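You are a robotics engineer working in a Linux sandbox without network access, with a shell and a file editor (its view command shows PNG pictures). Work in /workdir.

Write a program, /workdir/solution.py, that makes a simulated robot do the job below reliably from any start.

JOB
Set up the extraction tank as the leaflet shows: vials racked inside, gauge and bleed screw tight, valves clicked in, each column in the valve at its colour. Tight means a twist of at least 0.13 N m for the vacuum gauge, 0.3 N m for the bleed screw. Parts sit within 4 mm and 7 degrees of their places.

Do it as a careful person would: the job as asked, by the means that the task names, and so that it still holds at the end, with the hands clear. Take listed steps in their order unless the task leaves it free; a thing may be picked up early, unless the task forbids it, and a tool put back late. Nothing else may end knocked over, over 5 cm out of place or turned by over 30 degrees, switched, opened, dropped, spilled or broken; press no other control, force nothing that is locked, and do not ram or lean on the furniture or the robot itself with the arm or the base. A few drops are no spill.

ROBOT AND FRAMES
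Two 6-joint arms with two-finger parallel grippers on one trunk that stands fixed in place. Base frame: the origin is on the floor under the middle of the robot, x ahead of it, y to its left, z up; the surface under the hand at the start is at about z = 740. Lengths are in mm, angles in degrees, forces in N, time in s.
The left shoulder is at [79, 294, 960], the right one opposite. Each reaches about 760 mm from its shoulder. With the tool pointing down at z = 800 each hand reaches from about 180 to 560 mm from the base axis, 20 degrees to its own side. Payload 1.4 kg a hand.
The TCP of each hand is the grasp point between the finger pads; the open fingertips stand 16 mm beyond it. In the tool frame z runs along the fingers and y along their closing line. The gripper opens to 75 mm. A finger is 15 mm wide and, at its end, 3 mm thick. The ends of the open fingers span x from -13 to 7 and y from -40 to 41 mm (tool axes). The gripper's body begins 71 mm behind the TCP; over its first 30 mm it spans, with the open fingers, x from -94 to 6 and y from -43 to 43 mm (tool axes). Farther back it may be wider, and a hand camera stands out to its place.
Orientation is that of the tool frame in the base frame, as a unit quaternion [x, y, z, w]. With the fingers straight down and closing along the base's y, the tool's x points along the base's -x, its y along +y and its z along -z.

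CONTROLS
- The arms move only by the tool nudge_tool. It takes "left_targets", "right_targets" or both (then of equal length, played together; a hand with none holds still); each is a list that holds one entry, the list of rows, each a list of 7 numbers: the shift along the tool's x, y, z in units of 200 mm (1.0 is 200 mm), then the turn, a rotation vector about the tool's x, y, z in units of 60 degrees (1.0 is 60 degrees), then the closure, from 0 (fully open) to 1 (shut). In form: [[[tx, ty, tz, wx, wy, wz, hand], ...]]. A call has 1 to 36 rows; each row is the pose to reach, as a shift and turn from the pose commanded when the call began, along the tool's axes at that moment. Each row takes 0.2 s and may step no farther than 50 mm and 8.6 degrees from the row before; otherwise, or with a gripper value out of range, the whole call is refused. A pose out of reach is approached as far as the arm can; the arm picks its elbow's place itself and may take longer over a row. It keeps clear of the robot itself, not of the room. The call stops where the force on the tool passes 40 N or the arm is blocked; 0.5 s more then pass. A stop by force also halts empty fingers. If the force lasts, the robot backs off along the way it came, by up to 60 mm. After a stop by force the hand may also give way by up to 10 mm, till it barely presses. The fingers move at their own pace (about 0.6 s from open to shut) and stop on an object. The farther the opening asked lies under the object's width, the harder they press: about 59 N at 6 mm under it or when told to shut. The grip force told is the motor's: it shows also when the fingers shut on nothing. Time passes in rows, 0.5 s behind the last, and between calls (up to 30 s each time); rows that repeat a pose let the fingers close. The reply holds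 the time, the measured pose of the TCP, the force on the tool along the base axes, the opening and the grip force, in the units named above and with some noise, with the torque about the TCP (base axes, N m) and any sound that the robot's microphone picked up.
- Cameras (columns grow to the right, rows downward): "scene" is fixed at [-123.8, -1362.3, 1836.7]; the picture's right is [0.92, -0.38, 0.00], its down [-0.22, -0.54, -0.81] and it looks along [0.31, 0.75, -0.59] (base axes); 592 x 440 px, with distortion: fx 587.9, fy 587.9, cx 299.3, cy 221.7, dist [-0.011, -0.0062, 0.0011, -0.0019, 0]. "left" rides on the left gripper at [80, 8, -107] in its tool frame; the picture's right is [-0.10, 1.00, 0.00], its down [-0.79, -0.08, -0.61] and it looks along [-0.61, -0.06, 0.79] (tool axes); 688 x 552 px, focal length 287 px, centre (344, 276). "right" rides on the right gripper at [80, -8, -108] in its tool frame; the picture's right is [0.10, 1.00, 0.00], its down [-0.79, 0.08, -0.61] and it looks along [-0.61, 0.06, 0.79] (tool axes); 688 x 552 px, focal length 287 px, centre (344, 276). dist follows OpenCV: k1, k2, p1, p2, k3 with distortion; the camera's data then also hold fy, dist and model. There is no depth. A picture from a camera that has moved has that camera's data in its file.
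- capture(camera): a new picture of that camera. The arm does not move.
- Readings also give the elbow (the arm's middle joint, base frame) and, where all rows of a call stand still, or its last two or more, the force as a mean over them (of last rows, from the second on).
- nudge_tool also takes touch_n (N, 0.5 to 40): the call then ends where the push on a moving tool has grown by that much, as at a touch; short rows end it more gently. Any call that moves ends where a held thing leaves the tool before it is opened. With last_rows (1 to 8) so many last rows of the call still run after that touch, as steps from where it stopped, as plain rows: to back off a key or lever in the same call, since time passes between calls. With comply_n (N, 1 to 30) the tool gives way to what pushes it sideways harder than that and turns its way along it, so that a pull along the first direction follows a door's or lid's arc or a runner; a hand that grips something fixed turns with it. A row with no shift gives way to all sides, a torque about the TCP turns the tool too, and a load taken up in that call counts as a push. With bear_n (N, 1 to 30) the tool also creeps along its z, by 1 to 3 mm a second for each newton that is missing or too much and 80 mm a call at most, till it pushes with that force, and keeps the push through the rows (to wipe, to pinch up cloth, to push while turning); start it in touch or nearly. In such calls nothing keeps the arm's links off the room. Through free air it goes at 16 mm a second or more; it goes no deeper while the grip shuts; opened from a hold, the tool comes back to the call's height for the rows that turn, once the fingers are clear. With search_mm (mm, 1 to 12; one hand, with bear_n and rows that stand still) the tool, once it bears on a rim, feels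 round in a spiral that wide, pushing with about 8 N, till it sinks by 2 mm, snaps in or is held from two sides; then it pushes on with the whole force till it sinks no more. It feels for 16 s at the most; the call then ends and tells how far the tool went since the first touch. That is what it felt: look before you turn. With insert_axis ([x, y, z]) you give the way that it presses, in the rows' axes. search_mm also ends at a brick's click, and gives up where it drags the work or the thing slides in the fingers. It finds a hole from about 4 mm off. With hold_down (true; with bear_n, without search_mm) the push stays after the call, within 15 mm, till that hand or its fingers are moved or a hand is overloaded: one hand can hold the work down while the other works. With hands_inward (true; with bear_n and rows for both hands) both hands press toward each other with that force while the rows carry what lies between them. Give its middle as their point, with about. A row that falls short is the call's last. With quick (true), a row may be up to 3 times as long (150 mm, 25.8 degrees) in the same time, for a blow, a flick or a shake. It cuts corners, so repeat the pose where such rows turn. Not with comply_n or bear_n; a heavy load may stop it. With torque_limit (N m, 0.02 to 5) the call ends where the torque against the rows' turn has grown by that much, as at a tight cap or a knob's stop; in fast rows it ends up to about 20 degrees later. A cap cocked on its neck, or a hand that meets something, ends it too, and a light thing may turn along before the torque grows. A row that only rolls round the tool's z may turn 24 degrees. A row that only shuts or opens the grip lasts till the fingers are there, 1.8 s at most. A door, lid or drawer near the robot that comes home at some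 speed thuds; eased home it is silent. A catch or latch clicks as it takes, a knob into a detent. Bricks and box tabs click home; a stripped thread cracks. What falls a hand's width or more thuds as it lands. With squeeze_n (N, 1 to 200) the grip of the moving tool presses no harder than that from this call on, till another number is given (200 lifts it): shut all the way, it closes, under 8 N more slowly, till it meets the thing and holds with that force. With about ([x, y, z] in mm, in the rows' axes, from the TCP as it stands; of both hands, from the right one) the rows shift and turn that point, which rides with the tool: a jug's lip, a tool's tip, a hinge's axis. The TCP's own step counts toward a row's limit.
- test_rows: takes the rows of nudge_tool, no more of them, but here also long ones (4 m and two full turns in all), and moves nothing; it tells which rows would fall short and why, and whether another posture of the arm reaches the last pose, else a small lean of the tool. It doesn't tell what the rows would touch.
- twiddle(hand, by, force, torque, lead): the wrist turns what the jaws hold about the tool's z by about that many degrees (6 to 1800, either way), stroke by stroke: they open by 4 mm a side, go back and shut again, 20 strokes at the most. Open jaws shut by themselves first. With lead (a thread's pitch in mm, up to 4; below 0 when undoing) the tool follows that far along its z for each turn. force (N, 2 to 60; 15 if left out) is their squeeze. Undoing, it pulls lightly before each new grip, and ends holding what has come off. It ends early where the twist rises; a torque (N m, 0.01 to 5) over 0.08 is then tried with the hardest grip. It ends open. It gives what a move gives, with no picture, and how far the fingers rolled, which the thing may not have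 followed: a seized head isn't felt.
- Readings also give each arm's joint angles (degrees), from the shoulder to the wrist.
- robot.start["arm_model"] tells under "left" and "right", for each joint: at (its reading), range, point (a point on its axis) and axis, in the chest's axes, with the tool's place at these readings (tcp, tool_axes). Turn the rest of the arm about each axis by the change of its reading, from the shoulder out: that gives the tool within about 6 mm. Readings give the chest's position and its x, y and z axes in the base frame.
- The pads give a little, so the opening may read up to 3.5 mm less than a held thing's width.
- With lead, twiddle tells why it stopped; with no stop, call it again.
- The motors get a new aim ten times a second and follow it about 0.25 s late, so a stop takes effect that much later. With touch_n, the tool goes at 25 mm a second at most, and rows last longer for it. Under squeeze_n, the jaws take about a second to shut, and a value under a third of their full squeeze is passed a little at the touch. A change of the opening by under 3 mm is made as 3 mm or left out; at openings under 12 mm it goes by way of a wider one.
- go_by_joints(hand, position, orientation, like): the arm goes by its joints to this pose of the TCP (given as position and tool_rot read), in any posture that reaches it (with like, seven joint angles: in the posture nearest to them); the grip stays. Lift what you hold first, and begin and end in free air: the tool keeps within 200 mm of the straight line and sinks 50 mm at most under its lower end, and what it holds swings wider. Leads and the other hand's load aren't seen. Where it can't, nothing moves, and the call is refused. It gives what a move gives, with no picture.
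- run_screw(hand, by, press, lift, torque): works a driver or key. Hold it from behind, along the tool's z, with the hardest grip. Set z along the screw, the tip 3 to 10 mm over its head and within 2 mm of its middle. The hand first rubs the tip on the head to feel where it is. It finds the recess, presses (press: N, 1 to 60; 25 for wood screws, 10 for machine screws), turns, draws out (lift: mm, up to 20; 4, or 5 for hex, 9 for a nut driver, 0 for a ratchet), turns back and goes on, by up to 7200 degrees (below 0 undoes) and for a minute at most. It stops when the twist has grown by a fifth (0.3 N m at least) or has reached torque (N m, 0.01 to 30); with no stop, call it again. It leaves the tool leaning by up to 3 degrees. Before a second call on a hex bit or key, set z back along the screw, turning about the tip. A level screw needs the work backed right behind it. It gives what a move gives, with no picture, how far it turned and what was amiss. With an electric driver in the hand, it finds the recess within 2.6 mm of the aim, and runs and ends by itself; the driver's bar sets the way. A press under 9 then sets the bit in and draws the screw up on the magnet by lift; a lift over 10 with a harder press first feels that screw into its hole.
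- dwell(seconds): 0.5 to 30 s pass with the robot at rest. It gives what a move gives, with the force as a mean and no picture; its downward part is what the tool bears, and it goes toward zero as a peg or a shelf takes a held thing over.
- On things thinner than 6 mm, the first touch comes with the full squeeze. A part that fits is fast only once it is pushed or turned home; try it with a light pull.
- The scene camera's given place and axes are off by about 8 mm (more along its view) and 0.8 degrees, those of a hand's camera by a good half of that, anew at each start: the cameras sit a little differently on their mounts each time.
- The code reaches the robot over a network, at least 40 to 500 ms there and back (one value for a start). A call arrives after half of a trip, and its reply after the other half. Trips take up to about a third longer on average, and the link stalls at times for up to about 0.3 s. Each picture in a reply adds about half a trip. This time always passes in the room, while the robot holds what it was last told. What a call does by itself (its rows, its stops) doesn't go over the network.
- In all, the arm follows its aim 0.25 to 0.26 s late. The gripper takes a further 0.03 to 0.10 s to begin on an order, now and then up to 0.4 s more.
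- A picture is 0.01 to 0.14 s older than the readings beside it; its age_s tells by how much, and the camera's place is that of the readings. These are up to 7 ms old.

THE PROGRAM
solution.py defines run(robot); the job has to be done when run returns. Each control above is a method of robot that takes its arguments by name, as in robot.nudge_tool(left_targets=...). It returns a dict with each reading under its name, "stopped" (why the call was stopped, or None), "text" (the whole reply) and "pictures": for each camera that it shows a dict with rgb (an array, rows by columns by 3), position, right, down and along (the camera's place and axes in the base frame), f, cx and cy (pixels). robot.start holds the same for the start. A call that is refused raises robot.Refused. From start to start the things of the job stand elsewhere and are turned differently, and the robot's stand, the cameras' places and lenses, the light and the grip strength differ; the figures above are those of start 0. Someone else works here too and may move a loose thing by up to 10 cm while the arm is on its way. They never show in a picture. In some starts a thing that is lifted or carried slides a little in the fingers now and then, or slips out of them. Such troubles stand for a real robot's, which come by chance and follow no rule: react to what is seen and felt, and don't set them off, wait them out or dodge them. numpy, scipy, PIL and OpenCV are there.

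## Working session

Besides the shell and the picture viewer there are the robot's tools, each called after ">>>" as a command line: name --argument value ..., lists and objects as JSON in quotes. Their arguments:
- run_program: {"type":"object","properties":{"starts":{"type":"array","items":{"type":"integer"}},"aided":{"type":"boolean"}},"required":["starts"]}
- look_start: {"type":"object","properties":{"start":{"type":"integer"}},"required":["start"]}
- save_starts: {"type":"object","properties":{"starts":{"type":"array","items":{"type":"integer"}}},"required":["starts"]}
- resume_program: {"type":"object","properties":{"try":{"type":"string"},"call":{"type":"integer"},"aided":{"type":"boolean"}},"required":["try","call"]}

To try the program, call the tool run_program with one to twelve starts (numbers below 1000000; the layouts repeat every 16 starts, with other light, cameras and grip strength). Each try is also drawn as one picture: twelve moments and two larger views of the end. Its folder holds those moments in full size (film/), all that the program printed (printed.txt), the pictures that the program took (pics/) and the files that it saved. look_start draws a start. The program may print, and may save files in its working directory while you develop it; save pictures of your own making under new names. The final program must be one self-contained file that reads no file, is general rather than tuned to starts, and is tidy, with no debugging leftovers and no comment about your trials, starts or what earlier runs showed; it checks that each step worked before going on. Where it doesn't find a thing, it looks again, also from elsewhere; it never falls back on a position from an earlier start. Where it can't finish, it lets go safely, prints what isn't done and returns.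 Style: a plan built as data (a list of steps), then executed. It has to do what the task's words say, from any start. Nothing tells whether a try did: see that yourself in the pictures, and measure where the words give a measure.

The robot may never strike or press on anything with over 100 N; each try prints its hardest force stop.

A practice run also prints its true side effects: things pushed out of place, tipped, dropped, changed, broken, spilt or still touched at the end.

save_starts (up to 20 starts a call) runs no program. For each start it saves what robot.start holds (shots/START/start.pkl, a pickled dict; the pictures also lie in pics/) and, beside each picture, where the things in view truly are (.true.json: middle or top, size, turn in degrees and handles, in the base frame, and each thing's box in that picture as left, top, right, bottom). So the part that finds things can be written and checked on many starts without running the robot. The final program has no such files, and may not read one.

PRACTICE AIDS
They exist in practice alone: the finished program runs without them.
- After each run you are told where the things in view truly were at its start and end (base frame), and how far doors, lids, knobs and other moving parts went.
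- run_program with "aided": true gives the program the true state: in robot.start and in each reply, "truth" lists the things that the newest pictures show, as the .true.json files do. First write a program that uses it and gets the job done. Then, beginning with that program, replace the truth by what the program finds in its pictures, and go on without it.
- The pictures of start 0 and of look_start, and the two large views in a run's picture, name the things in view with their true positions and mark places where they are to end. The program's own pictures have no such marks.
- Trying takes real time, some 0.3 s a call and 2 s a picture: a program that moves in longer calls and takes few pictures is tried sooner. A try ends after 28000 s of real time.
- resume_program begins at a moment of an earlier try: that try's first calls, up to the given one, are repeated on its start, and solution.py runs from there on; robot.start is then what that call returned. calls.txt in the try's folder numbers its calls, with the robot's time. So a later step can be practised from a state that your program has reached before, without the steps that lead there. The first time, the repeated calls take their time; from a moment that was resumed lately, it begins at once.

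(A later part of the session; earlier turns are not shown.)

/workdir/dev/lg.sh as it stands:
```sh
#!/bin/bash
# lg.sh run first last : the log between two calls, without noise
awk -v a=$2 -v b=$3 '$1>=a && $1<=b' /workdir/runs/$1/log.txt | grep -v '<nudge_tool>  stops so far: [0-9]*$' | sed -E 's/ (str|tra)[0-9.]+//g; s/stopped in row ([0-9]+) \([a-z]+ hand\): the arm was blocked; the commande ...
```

```bash
cd /workdir; for s in 23 28 29 32 33 36 37; do grep "final red\|final yel\|final gre\|final blu\|final pur" runs/014_start$s/log.txt | sed -E 's/ +/ /g; s/\[ /[/g' | cut -d' ' -f5- | sed -E 's/ 5[67]\.[0-9]?\]/]/' | paste - - - - - | cut -c1-240; done; dev/lg.sh 014_start33 1036 1100
```

```text
[-68.5 0.2 38.3] [0.1 -0.1 57. ]	[-34.1 0.5 38.2] [1.3 0.6 57. ]	[0.2 0.3 38.1] [0.3 0.3 57. ]	[34. 0.4 38.6] [-0. 0.6 57. ]	[67.8 0. 38.8] [-0.4 -0.2 57. ]
red [-68.6 -0.1 38.6] [0.4 0.5 57. ]	yellow [-33.2 2.2 35.5] [0.7 1.9 57. ]	green [0.3 0.3 38.6] [-0. 0.1 57. ]	blue [34.2 0.1 38.6] [-0.1 -0.3 57. ]	purple [68.7 0.4 38.7] [1. 1.1 57. ]
red [-68.7 1.7 36.2] [-0.3 1.3 57. ]	yellow [-34. 2.6 36. ] [0.6 1.6 57. ]	green [0.2 0. 38.9] [-0.8 0.5 57. ]	blue [34.4 0.4 38.9] [0.2 0.3 57. ]	purple [67.5 0.8 39. ] [-1.1 1. 57. ]
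red [-68.9 0.7 38.4] [0.1 0.7 57. ]	yellow [-34.6 0. 39. ] [-0.5 0.9 57. ]	green [-0.1 0.4 39.1] [0.2 0.6 57. ]	blue [34.2 0.5 39.4] [-0.4 0.2 57. ]	purple [68.4 -0. 39. ] [-0.4 -0.4 57. ]
[-68. 0.2 39.1] [-0.1 1.2 57. ]	[-34.2 0.2 38.9] [-0.4 0.6 57. ]	[-0. 0.9 38.8] [0.1 0.7 57. ]	[35.1 1.1 37. ] [0.5 0.5 57. ]	[68.1 1.7 39.4] [-0.6 4.7]
red [-68.3 0.4 39.1] [-0.1 0.1 57. ]	yellow [-34.6 0.2 38.8] [-1.1 0.4 57. ]	green [0.7 0.4 39.1] [0.4 0.5 57. ]	blue [34.4 0.3 39.1] [-0.2 -0. 57. ]	purple [68. 0.1 39. ] [-1.1 0.4 57. ]
[-68.4 1.1 38. ] [0.8 -0.4 57. ]	[-33.5 2.2 35.2] [0.8 1.3 57. ]	[1.4 2. 35.7] [1. 1.6 57. ]	[36. 2. 36.] [1.5 3.]	[68.3 0.7 37.9] [0.1 0.6 57. ]
1036 straddle (555 103 774 y0 p55) err [-0.6 -2.6 -2.1] open 32
1037 grasp 16.3/14.8 28N
1039 look r pur0.82 shift [3.4 0.3 -6.3] 3.6deg
1042 look r rac0.36 pur0.80 shift [0.3 -0.1 -0.3] 0.2deg
1042 carry (411 -317 921 y29 p58) open 16.3 [-2. 1.7 19.8] lean 0.2
1045 look l rac0.34 shift [0. 0. 0.] 0.0deg
1046 side look [-2. 1.7 19.8] -> [-0.9 0.8 20.8] lean 0.3
1052 lower [0.2 0.2 13.8] -> [5.8 1.2 8.3] F [-3.4 -0.1 6.7]
1053 push 5 [5.6 0.5 7.6] F [-2.7 -0.3 7.1] lean 2.5
1054 NOT ENTERED [6.5 1.3 8.5] lean 2.9 
1057 look r rac0.35 pur0.70 shift [0.4 -0.3 -1.1] 1.6deg
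1064 lower [1.7 0.3 13.8] -> [1.9 0.3 1.2] F [-1.9 -0.1 4.8]
1065 look r rac0.30 pur0.79 shift [1.1 -0.1 -1.5] 3.1deg
1065 entered [0.3 -0.8 0.9] lean 2.4 
1069 look r 
1069 put purple [-0.5 -1.3 2.8] lean 2.0
1069 STEP checking the lid and the columns
1076 final lid [0.2 0.8 88.3] [-0. 0.2 57. ]
1076 final rack [-2.9 0.1 18.3] [-1.1 1.4 57. ]
1076 final vial [69.3 -0.4 3.8] [-0.9 0.6 57. ]
1076 final vial [38. -3.5 4.9] [-3.2 2.8 56.8]
1076 final vial [5.8 -3.6 6.9] [-2.8 1.4 56.9]
1076 final vial [-65.3 -2.2 4.2] [-2.9 2.4 56.9]
1076 final vial [-33.5 -0.7 4.5] [-0. 0.7 57. ]
1076 final gauge [-112.4 0.2 25.9] [0.6 -0.1 57. ]
1076 final screw [112.8 -0.3 25. ] [-2.2 1.8 56.9]
1076 final valve [-33.6 -0.5 16.1] [-1.3 1.6 57. ]
1076 final valve [68.5 -0.7 16.1] [-1.3 4.7 56.8]
1076 final valve [0.3 -0.3 16.3] [-0.4 1.2 57. ]
1076 final valve [34.5 -0.3 16. ] [-1.6 0.8 57. ]
1076 final valve [-68.1 -0.1 16.2] [-0.2 1.1 57. ]
1076 final red [-68. 0.2 39.1] [-0.1 1.2 57. ]
1076 final yellow [-34.2 0.2 38.9] [-0.4 0.6 57. ]
1076 final green [-0. 0.9 38.8] [0.1 0.7 57. ]
1076 final blue [35.1 1.1 37. ] [0.5 0.5 57. ]
1076 final purple [68.1 1.7 39.4] [-0.6 4.7 56.8]
```

```bash
cd /workdir; wc -l src/*.py dev/head.py; cat src/f_eyes.py
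```

```text
   306 src/a_motion.py
   183 src/b_shapes.py
   505 src/c_sight.py
   260 src/d_search.py
   178 src/e_room.py
   348 src/f_eyes.py
   212 src/g_grips.py
   538 src/h_hands.py
   194 src/i_job.py
   118 dev/head.py
  2842 total

# ---------------------------------------------------------------- looking

PARTS = {"lid": 1, "rack": 1, "tank": 1, "strip": 2, "tray": 1, "vial": 5, "gauge": 1, "screw": 1, "valve": 5,
         **dict.fromkeys(COLOURS, 1)}
SIGHT = np.array([-0.34, 0.0, 0.94])              # a line of sight that passes under the fingers, in the tool frame

SWINGS = [0, -8, 8, -16, 16, -24, 24]             # degrees by which a long thing may have swung between the pads

# Looks for the left hand, mirrored for the right: where to (the later ones from the lid), yaw, pitch and height of the hand.
FIRST_LOOKS = [((450, 50), -22, 8, 230), ((350, 60), -55, 0, 230), ((520, 40), -20, 25, 230), ((430, -60), -45, 10, 230),
               ((430, 200), 0, 10, 230)]
ROUND_LOOKS = [((-60, 265), 0, 10, 165), ((105, 255), -15, 20, 160), ((20, 160), -60, 20, 165), ((-60, 290), 35, 15, 170),
               ((20, 70), -5, 30, 180)]
EXTRA_LOOKS = [((150, 170), -10, 30, 160), ((-150, 170), -70, 5, 160), ((0, 230), -100, 10, 160), ((60, 340), 20, 25, 180),
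               ((-110, 330), 70, 10, 170), ((-130, 0), -30, 5, 160), ((130, 0), -35, 35, 170)]


class Eyes:
    """Takes pictures and keeps the belief in step with them."""

    def __init__(self, body, belief, arms):
        self.body, self.belief, self.arms = body, belief, arms
        self.parts = {kind: [belief.add(kind) for _ in range(count)] for kind, count in PARTS.items()}

    def snap(self, hand):
        picture = self.body.robot.capture(camera=hand.name)["pictures"][hand.name]
        return View(self.belief, hand, picture, self.body.readings())

    def vantage(self, hand, target, yaw, pitch, height):
        """A posture from which a point is well in view, as near to the asked one as the arm gets."""
        R = tool((0, 0, 0), yaw, pitch)[:3, :3]
        place, sight = target - R @ hand.camera.local[:3, 3], R @ SIGHT
        place += sight * (BENCH + height - place[2]) / sight[2]
        easy = hand.chain.points[0] + 300 * unit((target - hand.chain.points[0]) * [1, 1, 0])
        easy = np.array([max(easy[0], 300), easy[1], 950])
        room = Room(self.belief, hand)
        for share in np.linspace(0, 1, 25):
            q = hand.solve(frame(place + share * (easy - place), R))
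            if q is not None and hand.leeway(q) > 3 and room.passage(q, FULL_OPENING) > 15:
                return q
        return None

    def views_of(self, hand, looks, origin=(0, 0, 0)):
        """Pictures from a list of looks that is given for the left hand."""
        for (x, y), yaw, pitch, height in looks:
            self.arms.park(self.belief.other(hand))
            target = np.array([origin[0] + x, origin[1] + hand.side * y, max(origin[2], BENCH + 10)])
            q = self.vantage(hand, target, hand.side * yaw, pitch, height)
            if q is not None:
                self.arms.travel(hand, q, None if hand.held else FULL_OPENING)
                yield self.snap(hand)

    def absorb(self, view, doubt=None, moving=True):
        """Fits all known things that a picture shows; gives the share of each one's edges that is there."""
        belief, camera, shares = self.belief, view.hand.camera, {}
        belief.advance(view.readings)
        for thing in sorted(belief.known(), key=lambda thing: -thing.shape.radius):
            if norm(thing.middle() - camera.pose()[:3, 3]) > (600 if thing.big else 420):
                continue
            wide = belief.doubt(thing, camera) + spread(1.5, 0.4 if thing.big else 2) if doubt is None else doubt
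            fit = Fit(view, thing, thing.pose(), wide, belief.scene(thing))
            if thing is view.hand.held and (fit.support < 0.75 or belief.surprise(fit) > 20):
                fit = self.fit_slid(view, fit)
            if fit.amount > (25 if thing.big else 8):
                behind_glass = thing.root().kind == "tank" and thing.kind in ("rack", "vial")
                shares[thing] = fit.support + 0.15 * behind_glass
                if fit.support > 0.55:
                    jolted = belief.surprise(fit) > 30
                    if moving and thing.parent is None:
                        belief.loosen(thing, resting_doubt(thing, 2 if jolted else 0.1, 0.3), thing.middle())
                    elif moving and jolted and fit.support > 0.65:
                        belief.loosen(thing, seated_doubt(thing, 1.5), thing.middle())
                    if belief.surprise(fit) < 40:
                        belief.update(fit)
        return shares

    def fit_slid(self, view, fit):
        """Tries whether a held thing has slid or swung in the fingers; gives the fit to go by."""
        belief, thing, cov = self.belief, fit.thing, self.belief.cov.copy()
        pads, closing = view.hand.pose()[:3, 3], view.hand.pose()[:3, 1]
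        surprising = fit.support > 0.72 and belief.surprise(fit) > 20
        belief.loosen(thing, spread([5, 1, 5], [4, 4, 2]) if thing.big else grip_doubt(5, 12), pads)
        doubt = fit.doubt + belief.doubt(thing, view.hand.camera)
        swung = [twisted(thing.pose(), np.r_[0, 0, 0, np.radians(angle) * closing], pads) for angle in (SWINGS if thing.big else [0])]
        slid = max((Fit(view, thing, T, doubt, belief.scene(thing)) for T in swung), key=lambda fit: fit.support)
        # A slide along the line of sight hardly shows, so it takes more proof.
        unseen = abs(slid.moved[:3] @ unit(thing.middle() - fit.eye[:3, 3])) * (not thing.big)
        if surprising or slid.support > max(0.7 - 0.1 * thing.big, fit.support + 0.1 + 0.015 * unseen):
            belief.loosen(thing, grip_doubt(0, 12 * thing.big), pads)
            return max(fit, slid, key=lambda fit: fit.support)
        belief.cov = cov
        return fit

    def check_ends(self, view, thing):
        """From afar a valve or a column looks much the same end for end; tries which way round it is."""
        belief, (_, margin, least), flip = self.belief, ENDS[thing.kind], end_for_end(thing.kind)
        doubt = belief.doubt(thing, view.hand.camera) + spread(1.5, 3)
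        same, flipped = (Fit(view, thing, thing.pose() @ T, doubt, belief.scene(thing)) for T in (np.eye(4), flip))
        if flipped.support > max(0.72, same.support + margin) and min(same.amount, flipped.amount) > least:
            thing.local = thing.local @ flip
            belief.reset(thing, 0.0)
            belief.loosen(thing, spread(1.5, 3), thing.middle())

    def has_come_along(self, hand, seat):
        """Whether a seat has been drawn up by the thing that was to be lifted out of it."""
        host, view = seat.host, self.snap(hand)
        doubt = self.belief.doubt(host, hand.camera) + spread([1.5, 1.5, 6], [2.5, 2.5, 0.5])
        fit = Fit(view, host, host.pose(), doubt, self.belief.scene(host))
        return fit.support > 0.6 and ((fit.T - host.pose()) @ seat.frame)[2, 3] > 6

    def check_lengthwise(self, view, thing):
        """A long thing that has been pushed along its length looks much the same; tries whether it has."""
        belief, root, fits = self.belief, thing.root(), []
        along = np.r_[thing.pose()[:3, 0], 0, 0, 0]
        doubt = belief.doubt(thing, view.hand.camera) + spread(1.5, 0.4) + 5 ** 2 * np.outer(along, along)
        others = [(other.shape, other.pose()) for other in [*belief.known(), *belief.hands.values()] if other.root() is not root]
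        for slots in (0, -1, 1, -2, 2):
            fit = Fit(view, thing, shifted(thing.pose(), slots * PITCH * along[:3]), doubt, others)
            fits.append(((fit.support - 0.07 * (slots != 0)) * (fit.amount > 25 or slots == 0), fit.T[:3, 3] - thing.pose()[:3, 3]))
        support, shift = max(fits, key=lambda pair: pair[0])
        if support > 0.62 and fits[0][0] > 0 and norm(shift) > 8:
            belief.put(root, shifted(root.local, shift * [1, 1, 0]), resting_doubt(root, 4))

    def look(self, hand, wanted=None):
        if hand.held:
            self.belief.loosen(hand.held, grip_doubt(0.6, 1.2), hand.pose()[:3, 3])
        view = self.snap(hand)
        if wanted is not None and wanted.big:
            self.check_lengthwise(view, wanted)
        for thing in self.belief.known():
            loose = not thing.fast if thing.kind == "valve" else thing.parent is None and abs(thing.pose()[2, 2]) < 0.7
            if thing.kind in ENDS and loose and norm(thing.middle() - view.eye()[:3, 3]) < 230:
                self.check_ends(view, thing)
        shares = self.absorb(view)
        for thing, share in shares.items():
            thing.misses = thing.misses + 1 if share < 0.3 else 0
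        return shares

    def side_look(self, hand, place):
        """Has the other hand look from the side at what a hand holds over a place."""
        belief, seer, foot = self.belief, self.belief.other(hand), hand.held.pose()[:3, 3]
        points, own = np.array([place + 2 * UP, foot + 3 * UP, hand.held.middle()]), unit(foot - hand.camera.pose()[:3, 3])
        scene, options = belief.scene(hand.held), []
        for yaw, pitch in product(range(-110, 31, 20), (20, 42)):
            q = self.vantage(seer, foot, seer.side * yaw, pitch, foot[2] - BENCH + 125 - pitch)
            if q is not None:
                eye = seer.forward(q)[0] @ seer.camera.local
                rays, way = unit(points - eye[:3, 3]), norm(foot - eye[:3, 3])
                hidden = cast(scene + [(seer.shape, seer.forward(q)[0])], eye[:3, 3], rays)[0] < way - 25
                if not hidden[1] and (rays @ eye[:3, 2] > 0.8).all():
                    options.append((norm(cross(own, rays[1])) * norm(rays[1, :2]) / way / (1 + hidden.sum()), q))
        if options:
            self.arms.travel(seer, max(options, key=lambda option: option[0])[1], FULL_OPENING)
            belief.loosen(hand.held, grip_doubt(0.8, 1.5), hand.pose()[:3, 3])
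            self.look(seer)
            self.arms.park(seer)

    def nearest_hand(self, place):
        """The hand on the side of a place, unless that one is holding something."""
        hand = self.belief.hands["left" if place[1] > 0 else "right"]
        return self.belief.other(hand) if hand.held else hand

    def circle(self, hand, place):
        """Pictures of a place from three sides, each with the shares of the things that it shows."""
        bearing = hand.side * heading(place - hand.chain.points[0])
        looks = [((0, 0), bearing + yaw, pitch, place[2] - BENCH + 140) for yaw, pitch in ((0, 10), (-55, 15), (55, 15))]
        return [(view, self.absorb(view)) for view in self.views_of(hand, looks, place)]

    def shows(self, thing, sights):
        """Whether some pictures bear out where a thing is believed to be."""
        shares = sorted(shares[thing] for _, shares in sights if thing in shares)
        return bool(shares) and np.mean(shares[-2:]) > 0.55

    def review(self, wanted):
        """Looks for any loose thing that the last pictures have failed to show, and for a wanted one if it is lost."""
        for thing in self.belief.known():
            if thing.misses > 1 and thing.parent is None and thing is not wanted:
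                self.relocate(thing, far=False)
        if wanted.local is None:
            self.comb(wanted, self.belief.hands["right"])
        elif wanted.root().lost:
            self.relocate(wanted.root())

    def relocate(self, thing, hand=None, far=True):
        """Looks for a thing that may not be where it is believed to be: first close by, then all over the bench."""
        belief, last = self.belief, thing.middle()
        hand, thing.misses = hand or self.nearest_hand(last), 0
        sights = self.circle(hand, last)
        views, doubted = [view for view, _ in sights], not thing.lost
        if doubted and not self.shows(thing, sights) and thing.parent is not None:
            if self.shows(thing.root(), sights) or self.shows(thing.parent, sights):
                belief.loosen(thing, seated_doubt(thing, 4), last)
            else:
                self.relocate(thing.root(), hand)
                views = [view for view, _ in self.circle(hand, thing.middle())]
            sights = [(view, self.absorb(view)) for view in views]
        if thing.lost or not self.shows(thing, sights):
            belief.lose(thing)
            before = thing.local
            found = self.seek(thing, views, around([last[:2]] * 2, 130)) and self.bears_out(thing, views)
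            if far and not found:
                self.comb(thing, hand)
            elif not found:
                thing.local = before
                thing.lost = not (thing.big and doubted)
        self.arms.sync()

    def comb(self, thing, hand):
        """Looks for a lost thing all over the bench."""
        belief, views, phantoms = self.belief, [], [(0.0, 0.0)]
        origin = self.parts["lid"][0].middle() * [0, 1, 0] + [belief.area[:, 0].mean(), 0, 0]

        def zone(places):
            return within_reach(places) & (np.linalg.norm(places[:, None] - phantoms, axis=2).min(1) > 20)

        for looks, seer in product((ROUND_LOOKS, EXTRA_LOOKS), (hand, belief.other(hand))):
            for view in self.views_of(seer, looks, origin):
                self.absorb(view)
                views = views[-9:] + [view]
            if self.seek(thing, views, zone):
                phantoms.append(thing.middle()[:2])
                if self.bears_out(thing, views):
                    return
        self.arms.sync()
        raise Trouble("the %s is nowhere to be seen" % thing.name)

    def bears_out(self, thing, views):
        """Refines a thing that has just been found in some pictures and looks at it from close by; if that fails, it is lost again."""
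        for view in views:
            self.absorb(view, moving=False)
        self.arms.sync()
        if not self.shows(thing, self.circle(self.nearest_hand(thing.middle()), thing.middle())):
            self.belief.lose(thing)
            return False
        self.belief.area = np.sort(np.vstack([self.belief.area, thing.middle()[:2]]), 0)[[0, -1]]
        return True

    def seek(self, thing, views, zone):
        """Looks in some pictures for a lost thing: by what it carries, in its seat, on the bench and on top of other things."""
        belief, seat = self.belief, thing.goal
        load = [other for other in belief.things if other.big and other.parent is thing]
        if load:
            top = max(load, key=lambda other: other.local[2, 3])
            for seen in Search(belief, views, Relief([], top.pose()[2, 3] - BENCH)).find({top.kind: 1}, zone, 6, 0.55):
                T = min((seen.local @ frame(R=spin(angle)) for angle in (0, 180)), key=lambda T: gap(T, top.pose())[1])
                T = T @ inverse(top.local)
                belief.put(thing, frame([*T[:2, 3], BENCH], spin(heading(T[:3, 0]))), spread([4, 4, 0.3], [0.15, 0.15, 1.5]))
            return not thing.lost
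        if seat and seat.host and not seat.host.root().lost:
            search, mouth = Search(belief, views), seat_frame(seat)[2, 3] + seat.depth
            seen, support = max((search.verify(thing.kind, shifted(seat_frame(seat), height * UP), mouth - BENCH)
                                 for height in (0, seat.slack - 2)), key=lambda pair: pair[1])
            if support > 0.55 - 0.12 * thing.big and is_in(seen, seat._replace(slack=seat.slack + 5)):
                belief.put(thing, seen.local, seated_doubt(thing, 2), seat.host)
                thing.sunk_to = mouth
                return True
        thing.fast = False
        return not self.find([thing], views, zone, (None, Relief(belief.known())))

    def find(self, things, views, zone, reliefs=(None,)):
        """Looks in some pictures for things that are lost; gives those that stay so."""
        for (spare, least), relief in product(((2, 0.62), (22, 0.5)), reliefs):
            kinds = [thing.kind for thing in things]
            wanted = {kind: kinds.count(kind) for kind in kinds}
            for seen in Search(self.belief, views, relief).find(wanted, zone, spare, least) if kinds else ():
                thing = min((thing for thing in things if thing.kind == seen.kind),
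                            key=lambda thing: 0 if thing.local is None else norm(thing.middle() - seen.middle()))
                self.belief.put(thing, seen.local, resting_doubt(seen, 4))
                thing.sunk_to = seen.sunk_to
                things = [thing for thing in things if thing.lost]
        return things

    def register(self, hand):
        """Finds the lid with one hand's camera, and from it the gross errors of that arm."""
        belief, lid = self.belief, self.parts["lid"][0]
        for view in self.views_of(hand, FIRST_LOOKS):
            self.fit_fingers(view)
            known, lid.lost = not lid.lost, True
            found = Search(belief, [view]).candidates("lid", 2, within_reach)
            lid.lost = not known
            belief.advance(view.readings)
            for score, T, _ in found[:1]:
                along = np.r_[unit(T[:3, 3] - view.eye()[:3, 3]), 0, 0, 0]
                fit = Fit(view, lid, T, spread(3, 3.5) + 15 ** 2 * np.outer(along, along), belief.scene(lid))
                if fit.support > (0.55 if score > 0.26 else 0.78) and fit.amount > 60:
                    if not known:
                        belief.put(lid, T, spread([30, 30, 0.3], [0.15, 0.15, 10]))
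                    belief.update(fit)
                    return view
        raise Trouble("the lid is nowhere to be seen")

    def fit_fingers(self, view):
        hand = view.hand
        self.belief.advance(view.readings)
        fit = FingerFit(view, hand, hand.pose(), self.belief.doubt(hand, hand.camera), [])
        if fit.support > 0.7:
            self.belief.update(fit)

    def replay(self, views):
        """Estimates everything anew from the same pictures, now that more is known to be in them."""
        belief = self.belief
        belief.forget_arms()
        for thing in belief.known():
            belief.put(thing, thing.local, resting_doubt(thing, 8))
        for hand in belief.hands.values():
            for view in [view for view in views if view.hand is hand][:2]:
                self.fit_fingers(view)
        for view in views:
            self.absorb(view, spread(2.5, 1), moving=False)

    def survey(self):
        """Finds all parts, and the errors of the arms."""
        belief, lid, views = self.belief, self.parts["lid"][0], []
        hands = sorted(belief.hands.values(), key=lambda hand: hand.side)
        for looks in (ROUND_LOOKS, EXTRA_LOOKS):
            for hand in hands:
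                if looks is ROUND_LOOKS:
                    views.append(self.register(hand))
                for view in self.views_of(hand, looks, lid.middle()):
                    views.append(view)
                    self.absorb(view, moving=False)
            for big in (True, False):
                zone = around(self.extent(), [150, 230]) if looks is ROUND_LOOKS and not big else within_reach
                self.find([thing for thing in belief.things if thing.lost and thing.big == big], views, zone)
                self.replay(views)
            if not any(thing.lost for thing in belief.things):
                break
        belief.area = self.extent()
        self.arms.sync()

    def extent(self):
        corners = np.vstack([apply(thing.pose(), thing.shape.extremes)[:, :2] for thing in self.belief.known()])
        return np.array([corners.min(0), corners.max(0)])


def grip_doubt(mm, degrees):
    """A held thing slides between the pads and turns about their closing line."""
    return spread([mm, 0.05 * mm, mm], [0.12 * degrees, degrees, 0.12 * degrees])


def seated_doubt(thing, mm):
    return spread(mm, 70 * mm / (thing.shape.radius + 15))


def around(box, margin):
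    """A zone to search in."""
    return lambda places: within_reach(places) & ((places > box[0] - margin) & (places < box[1] + margin)).all(1)
```

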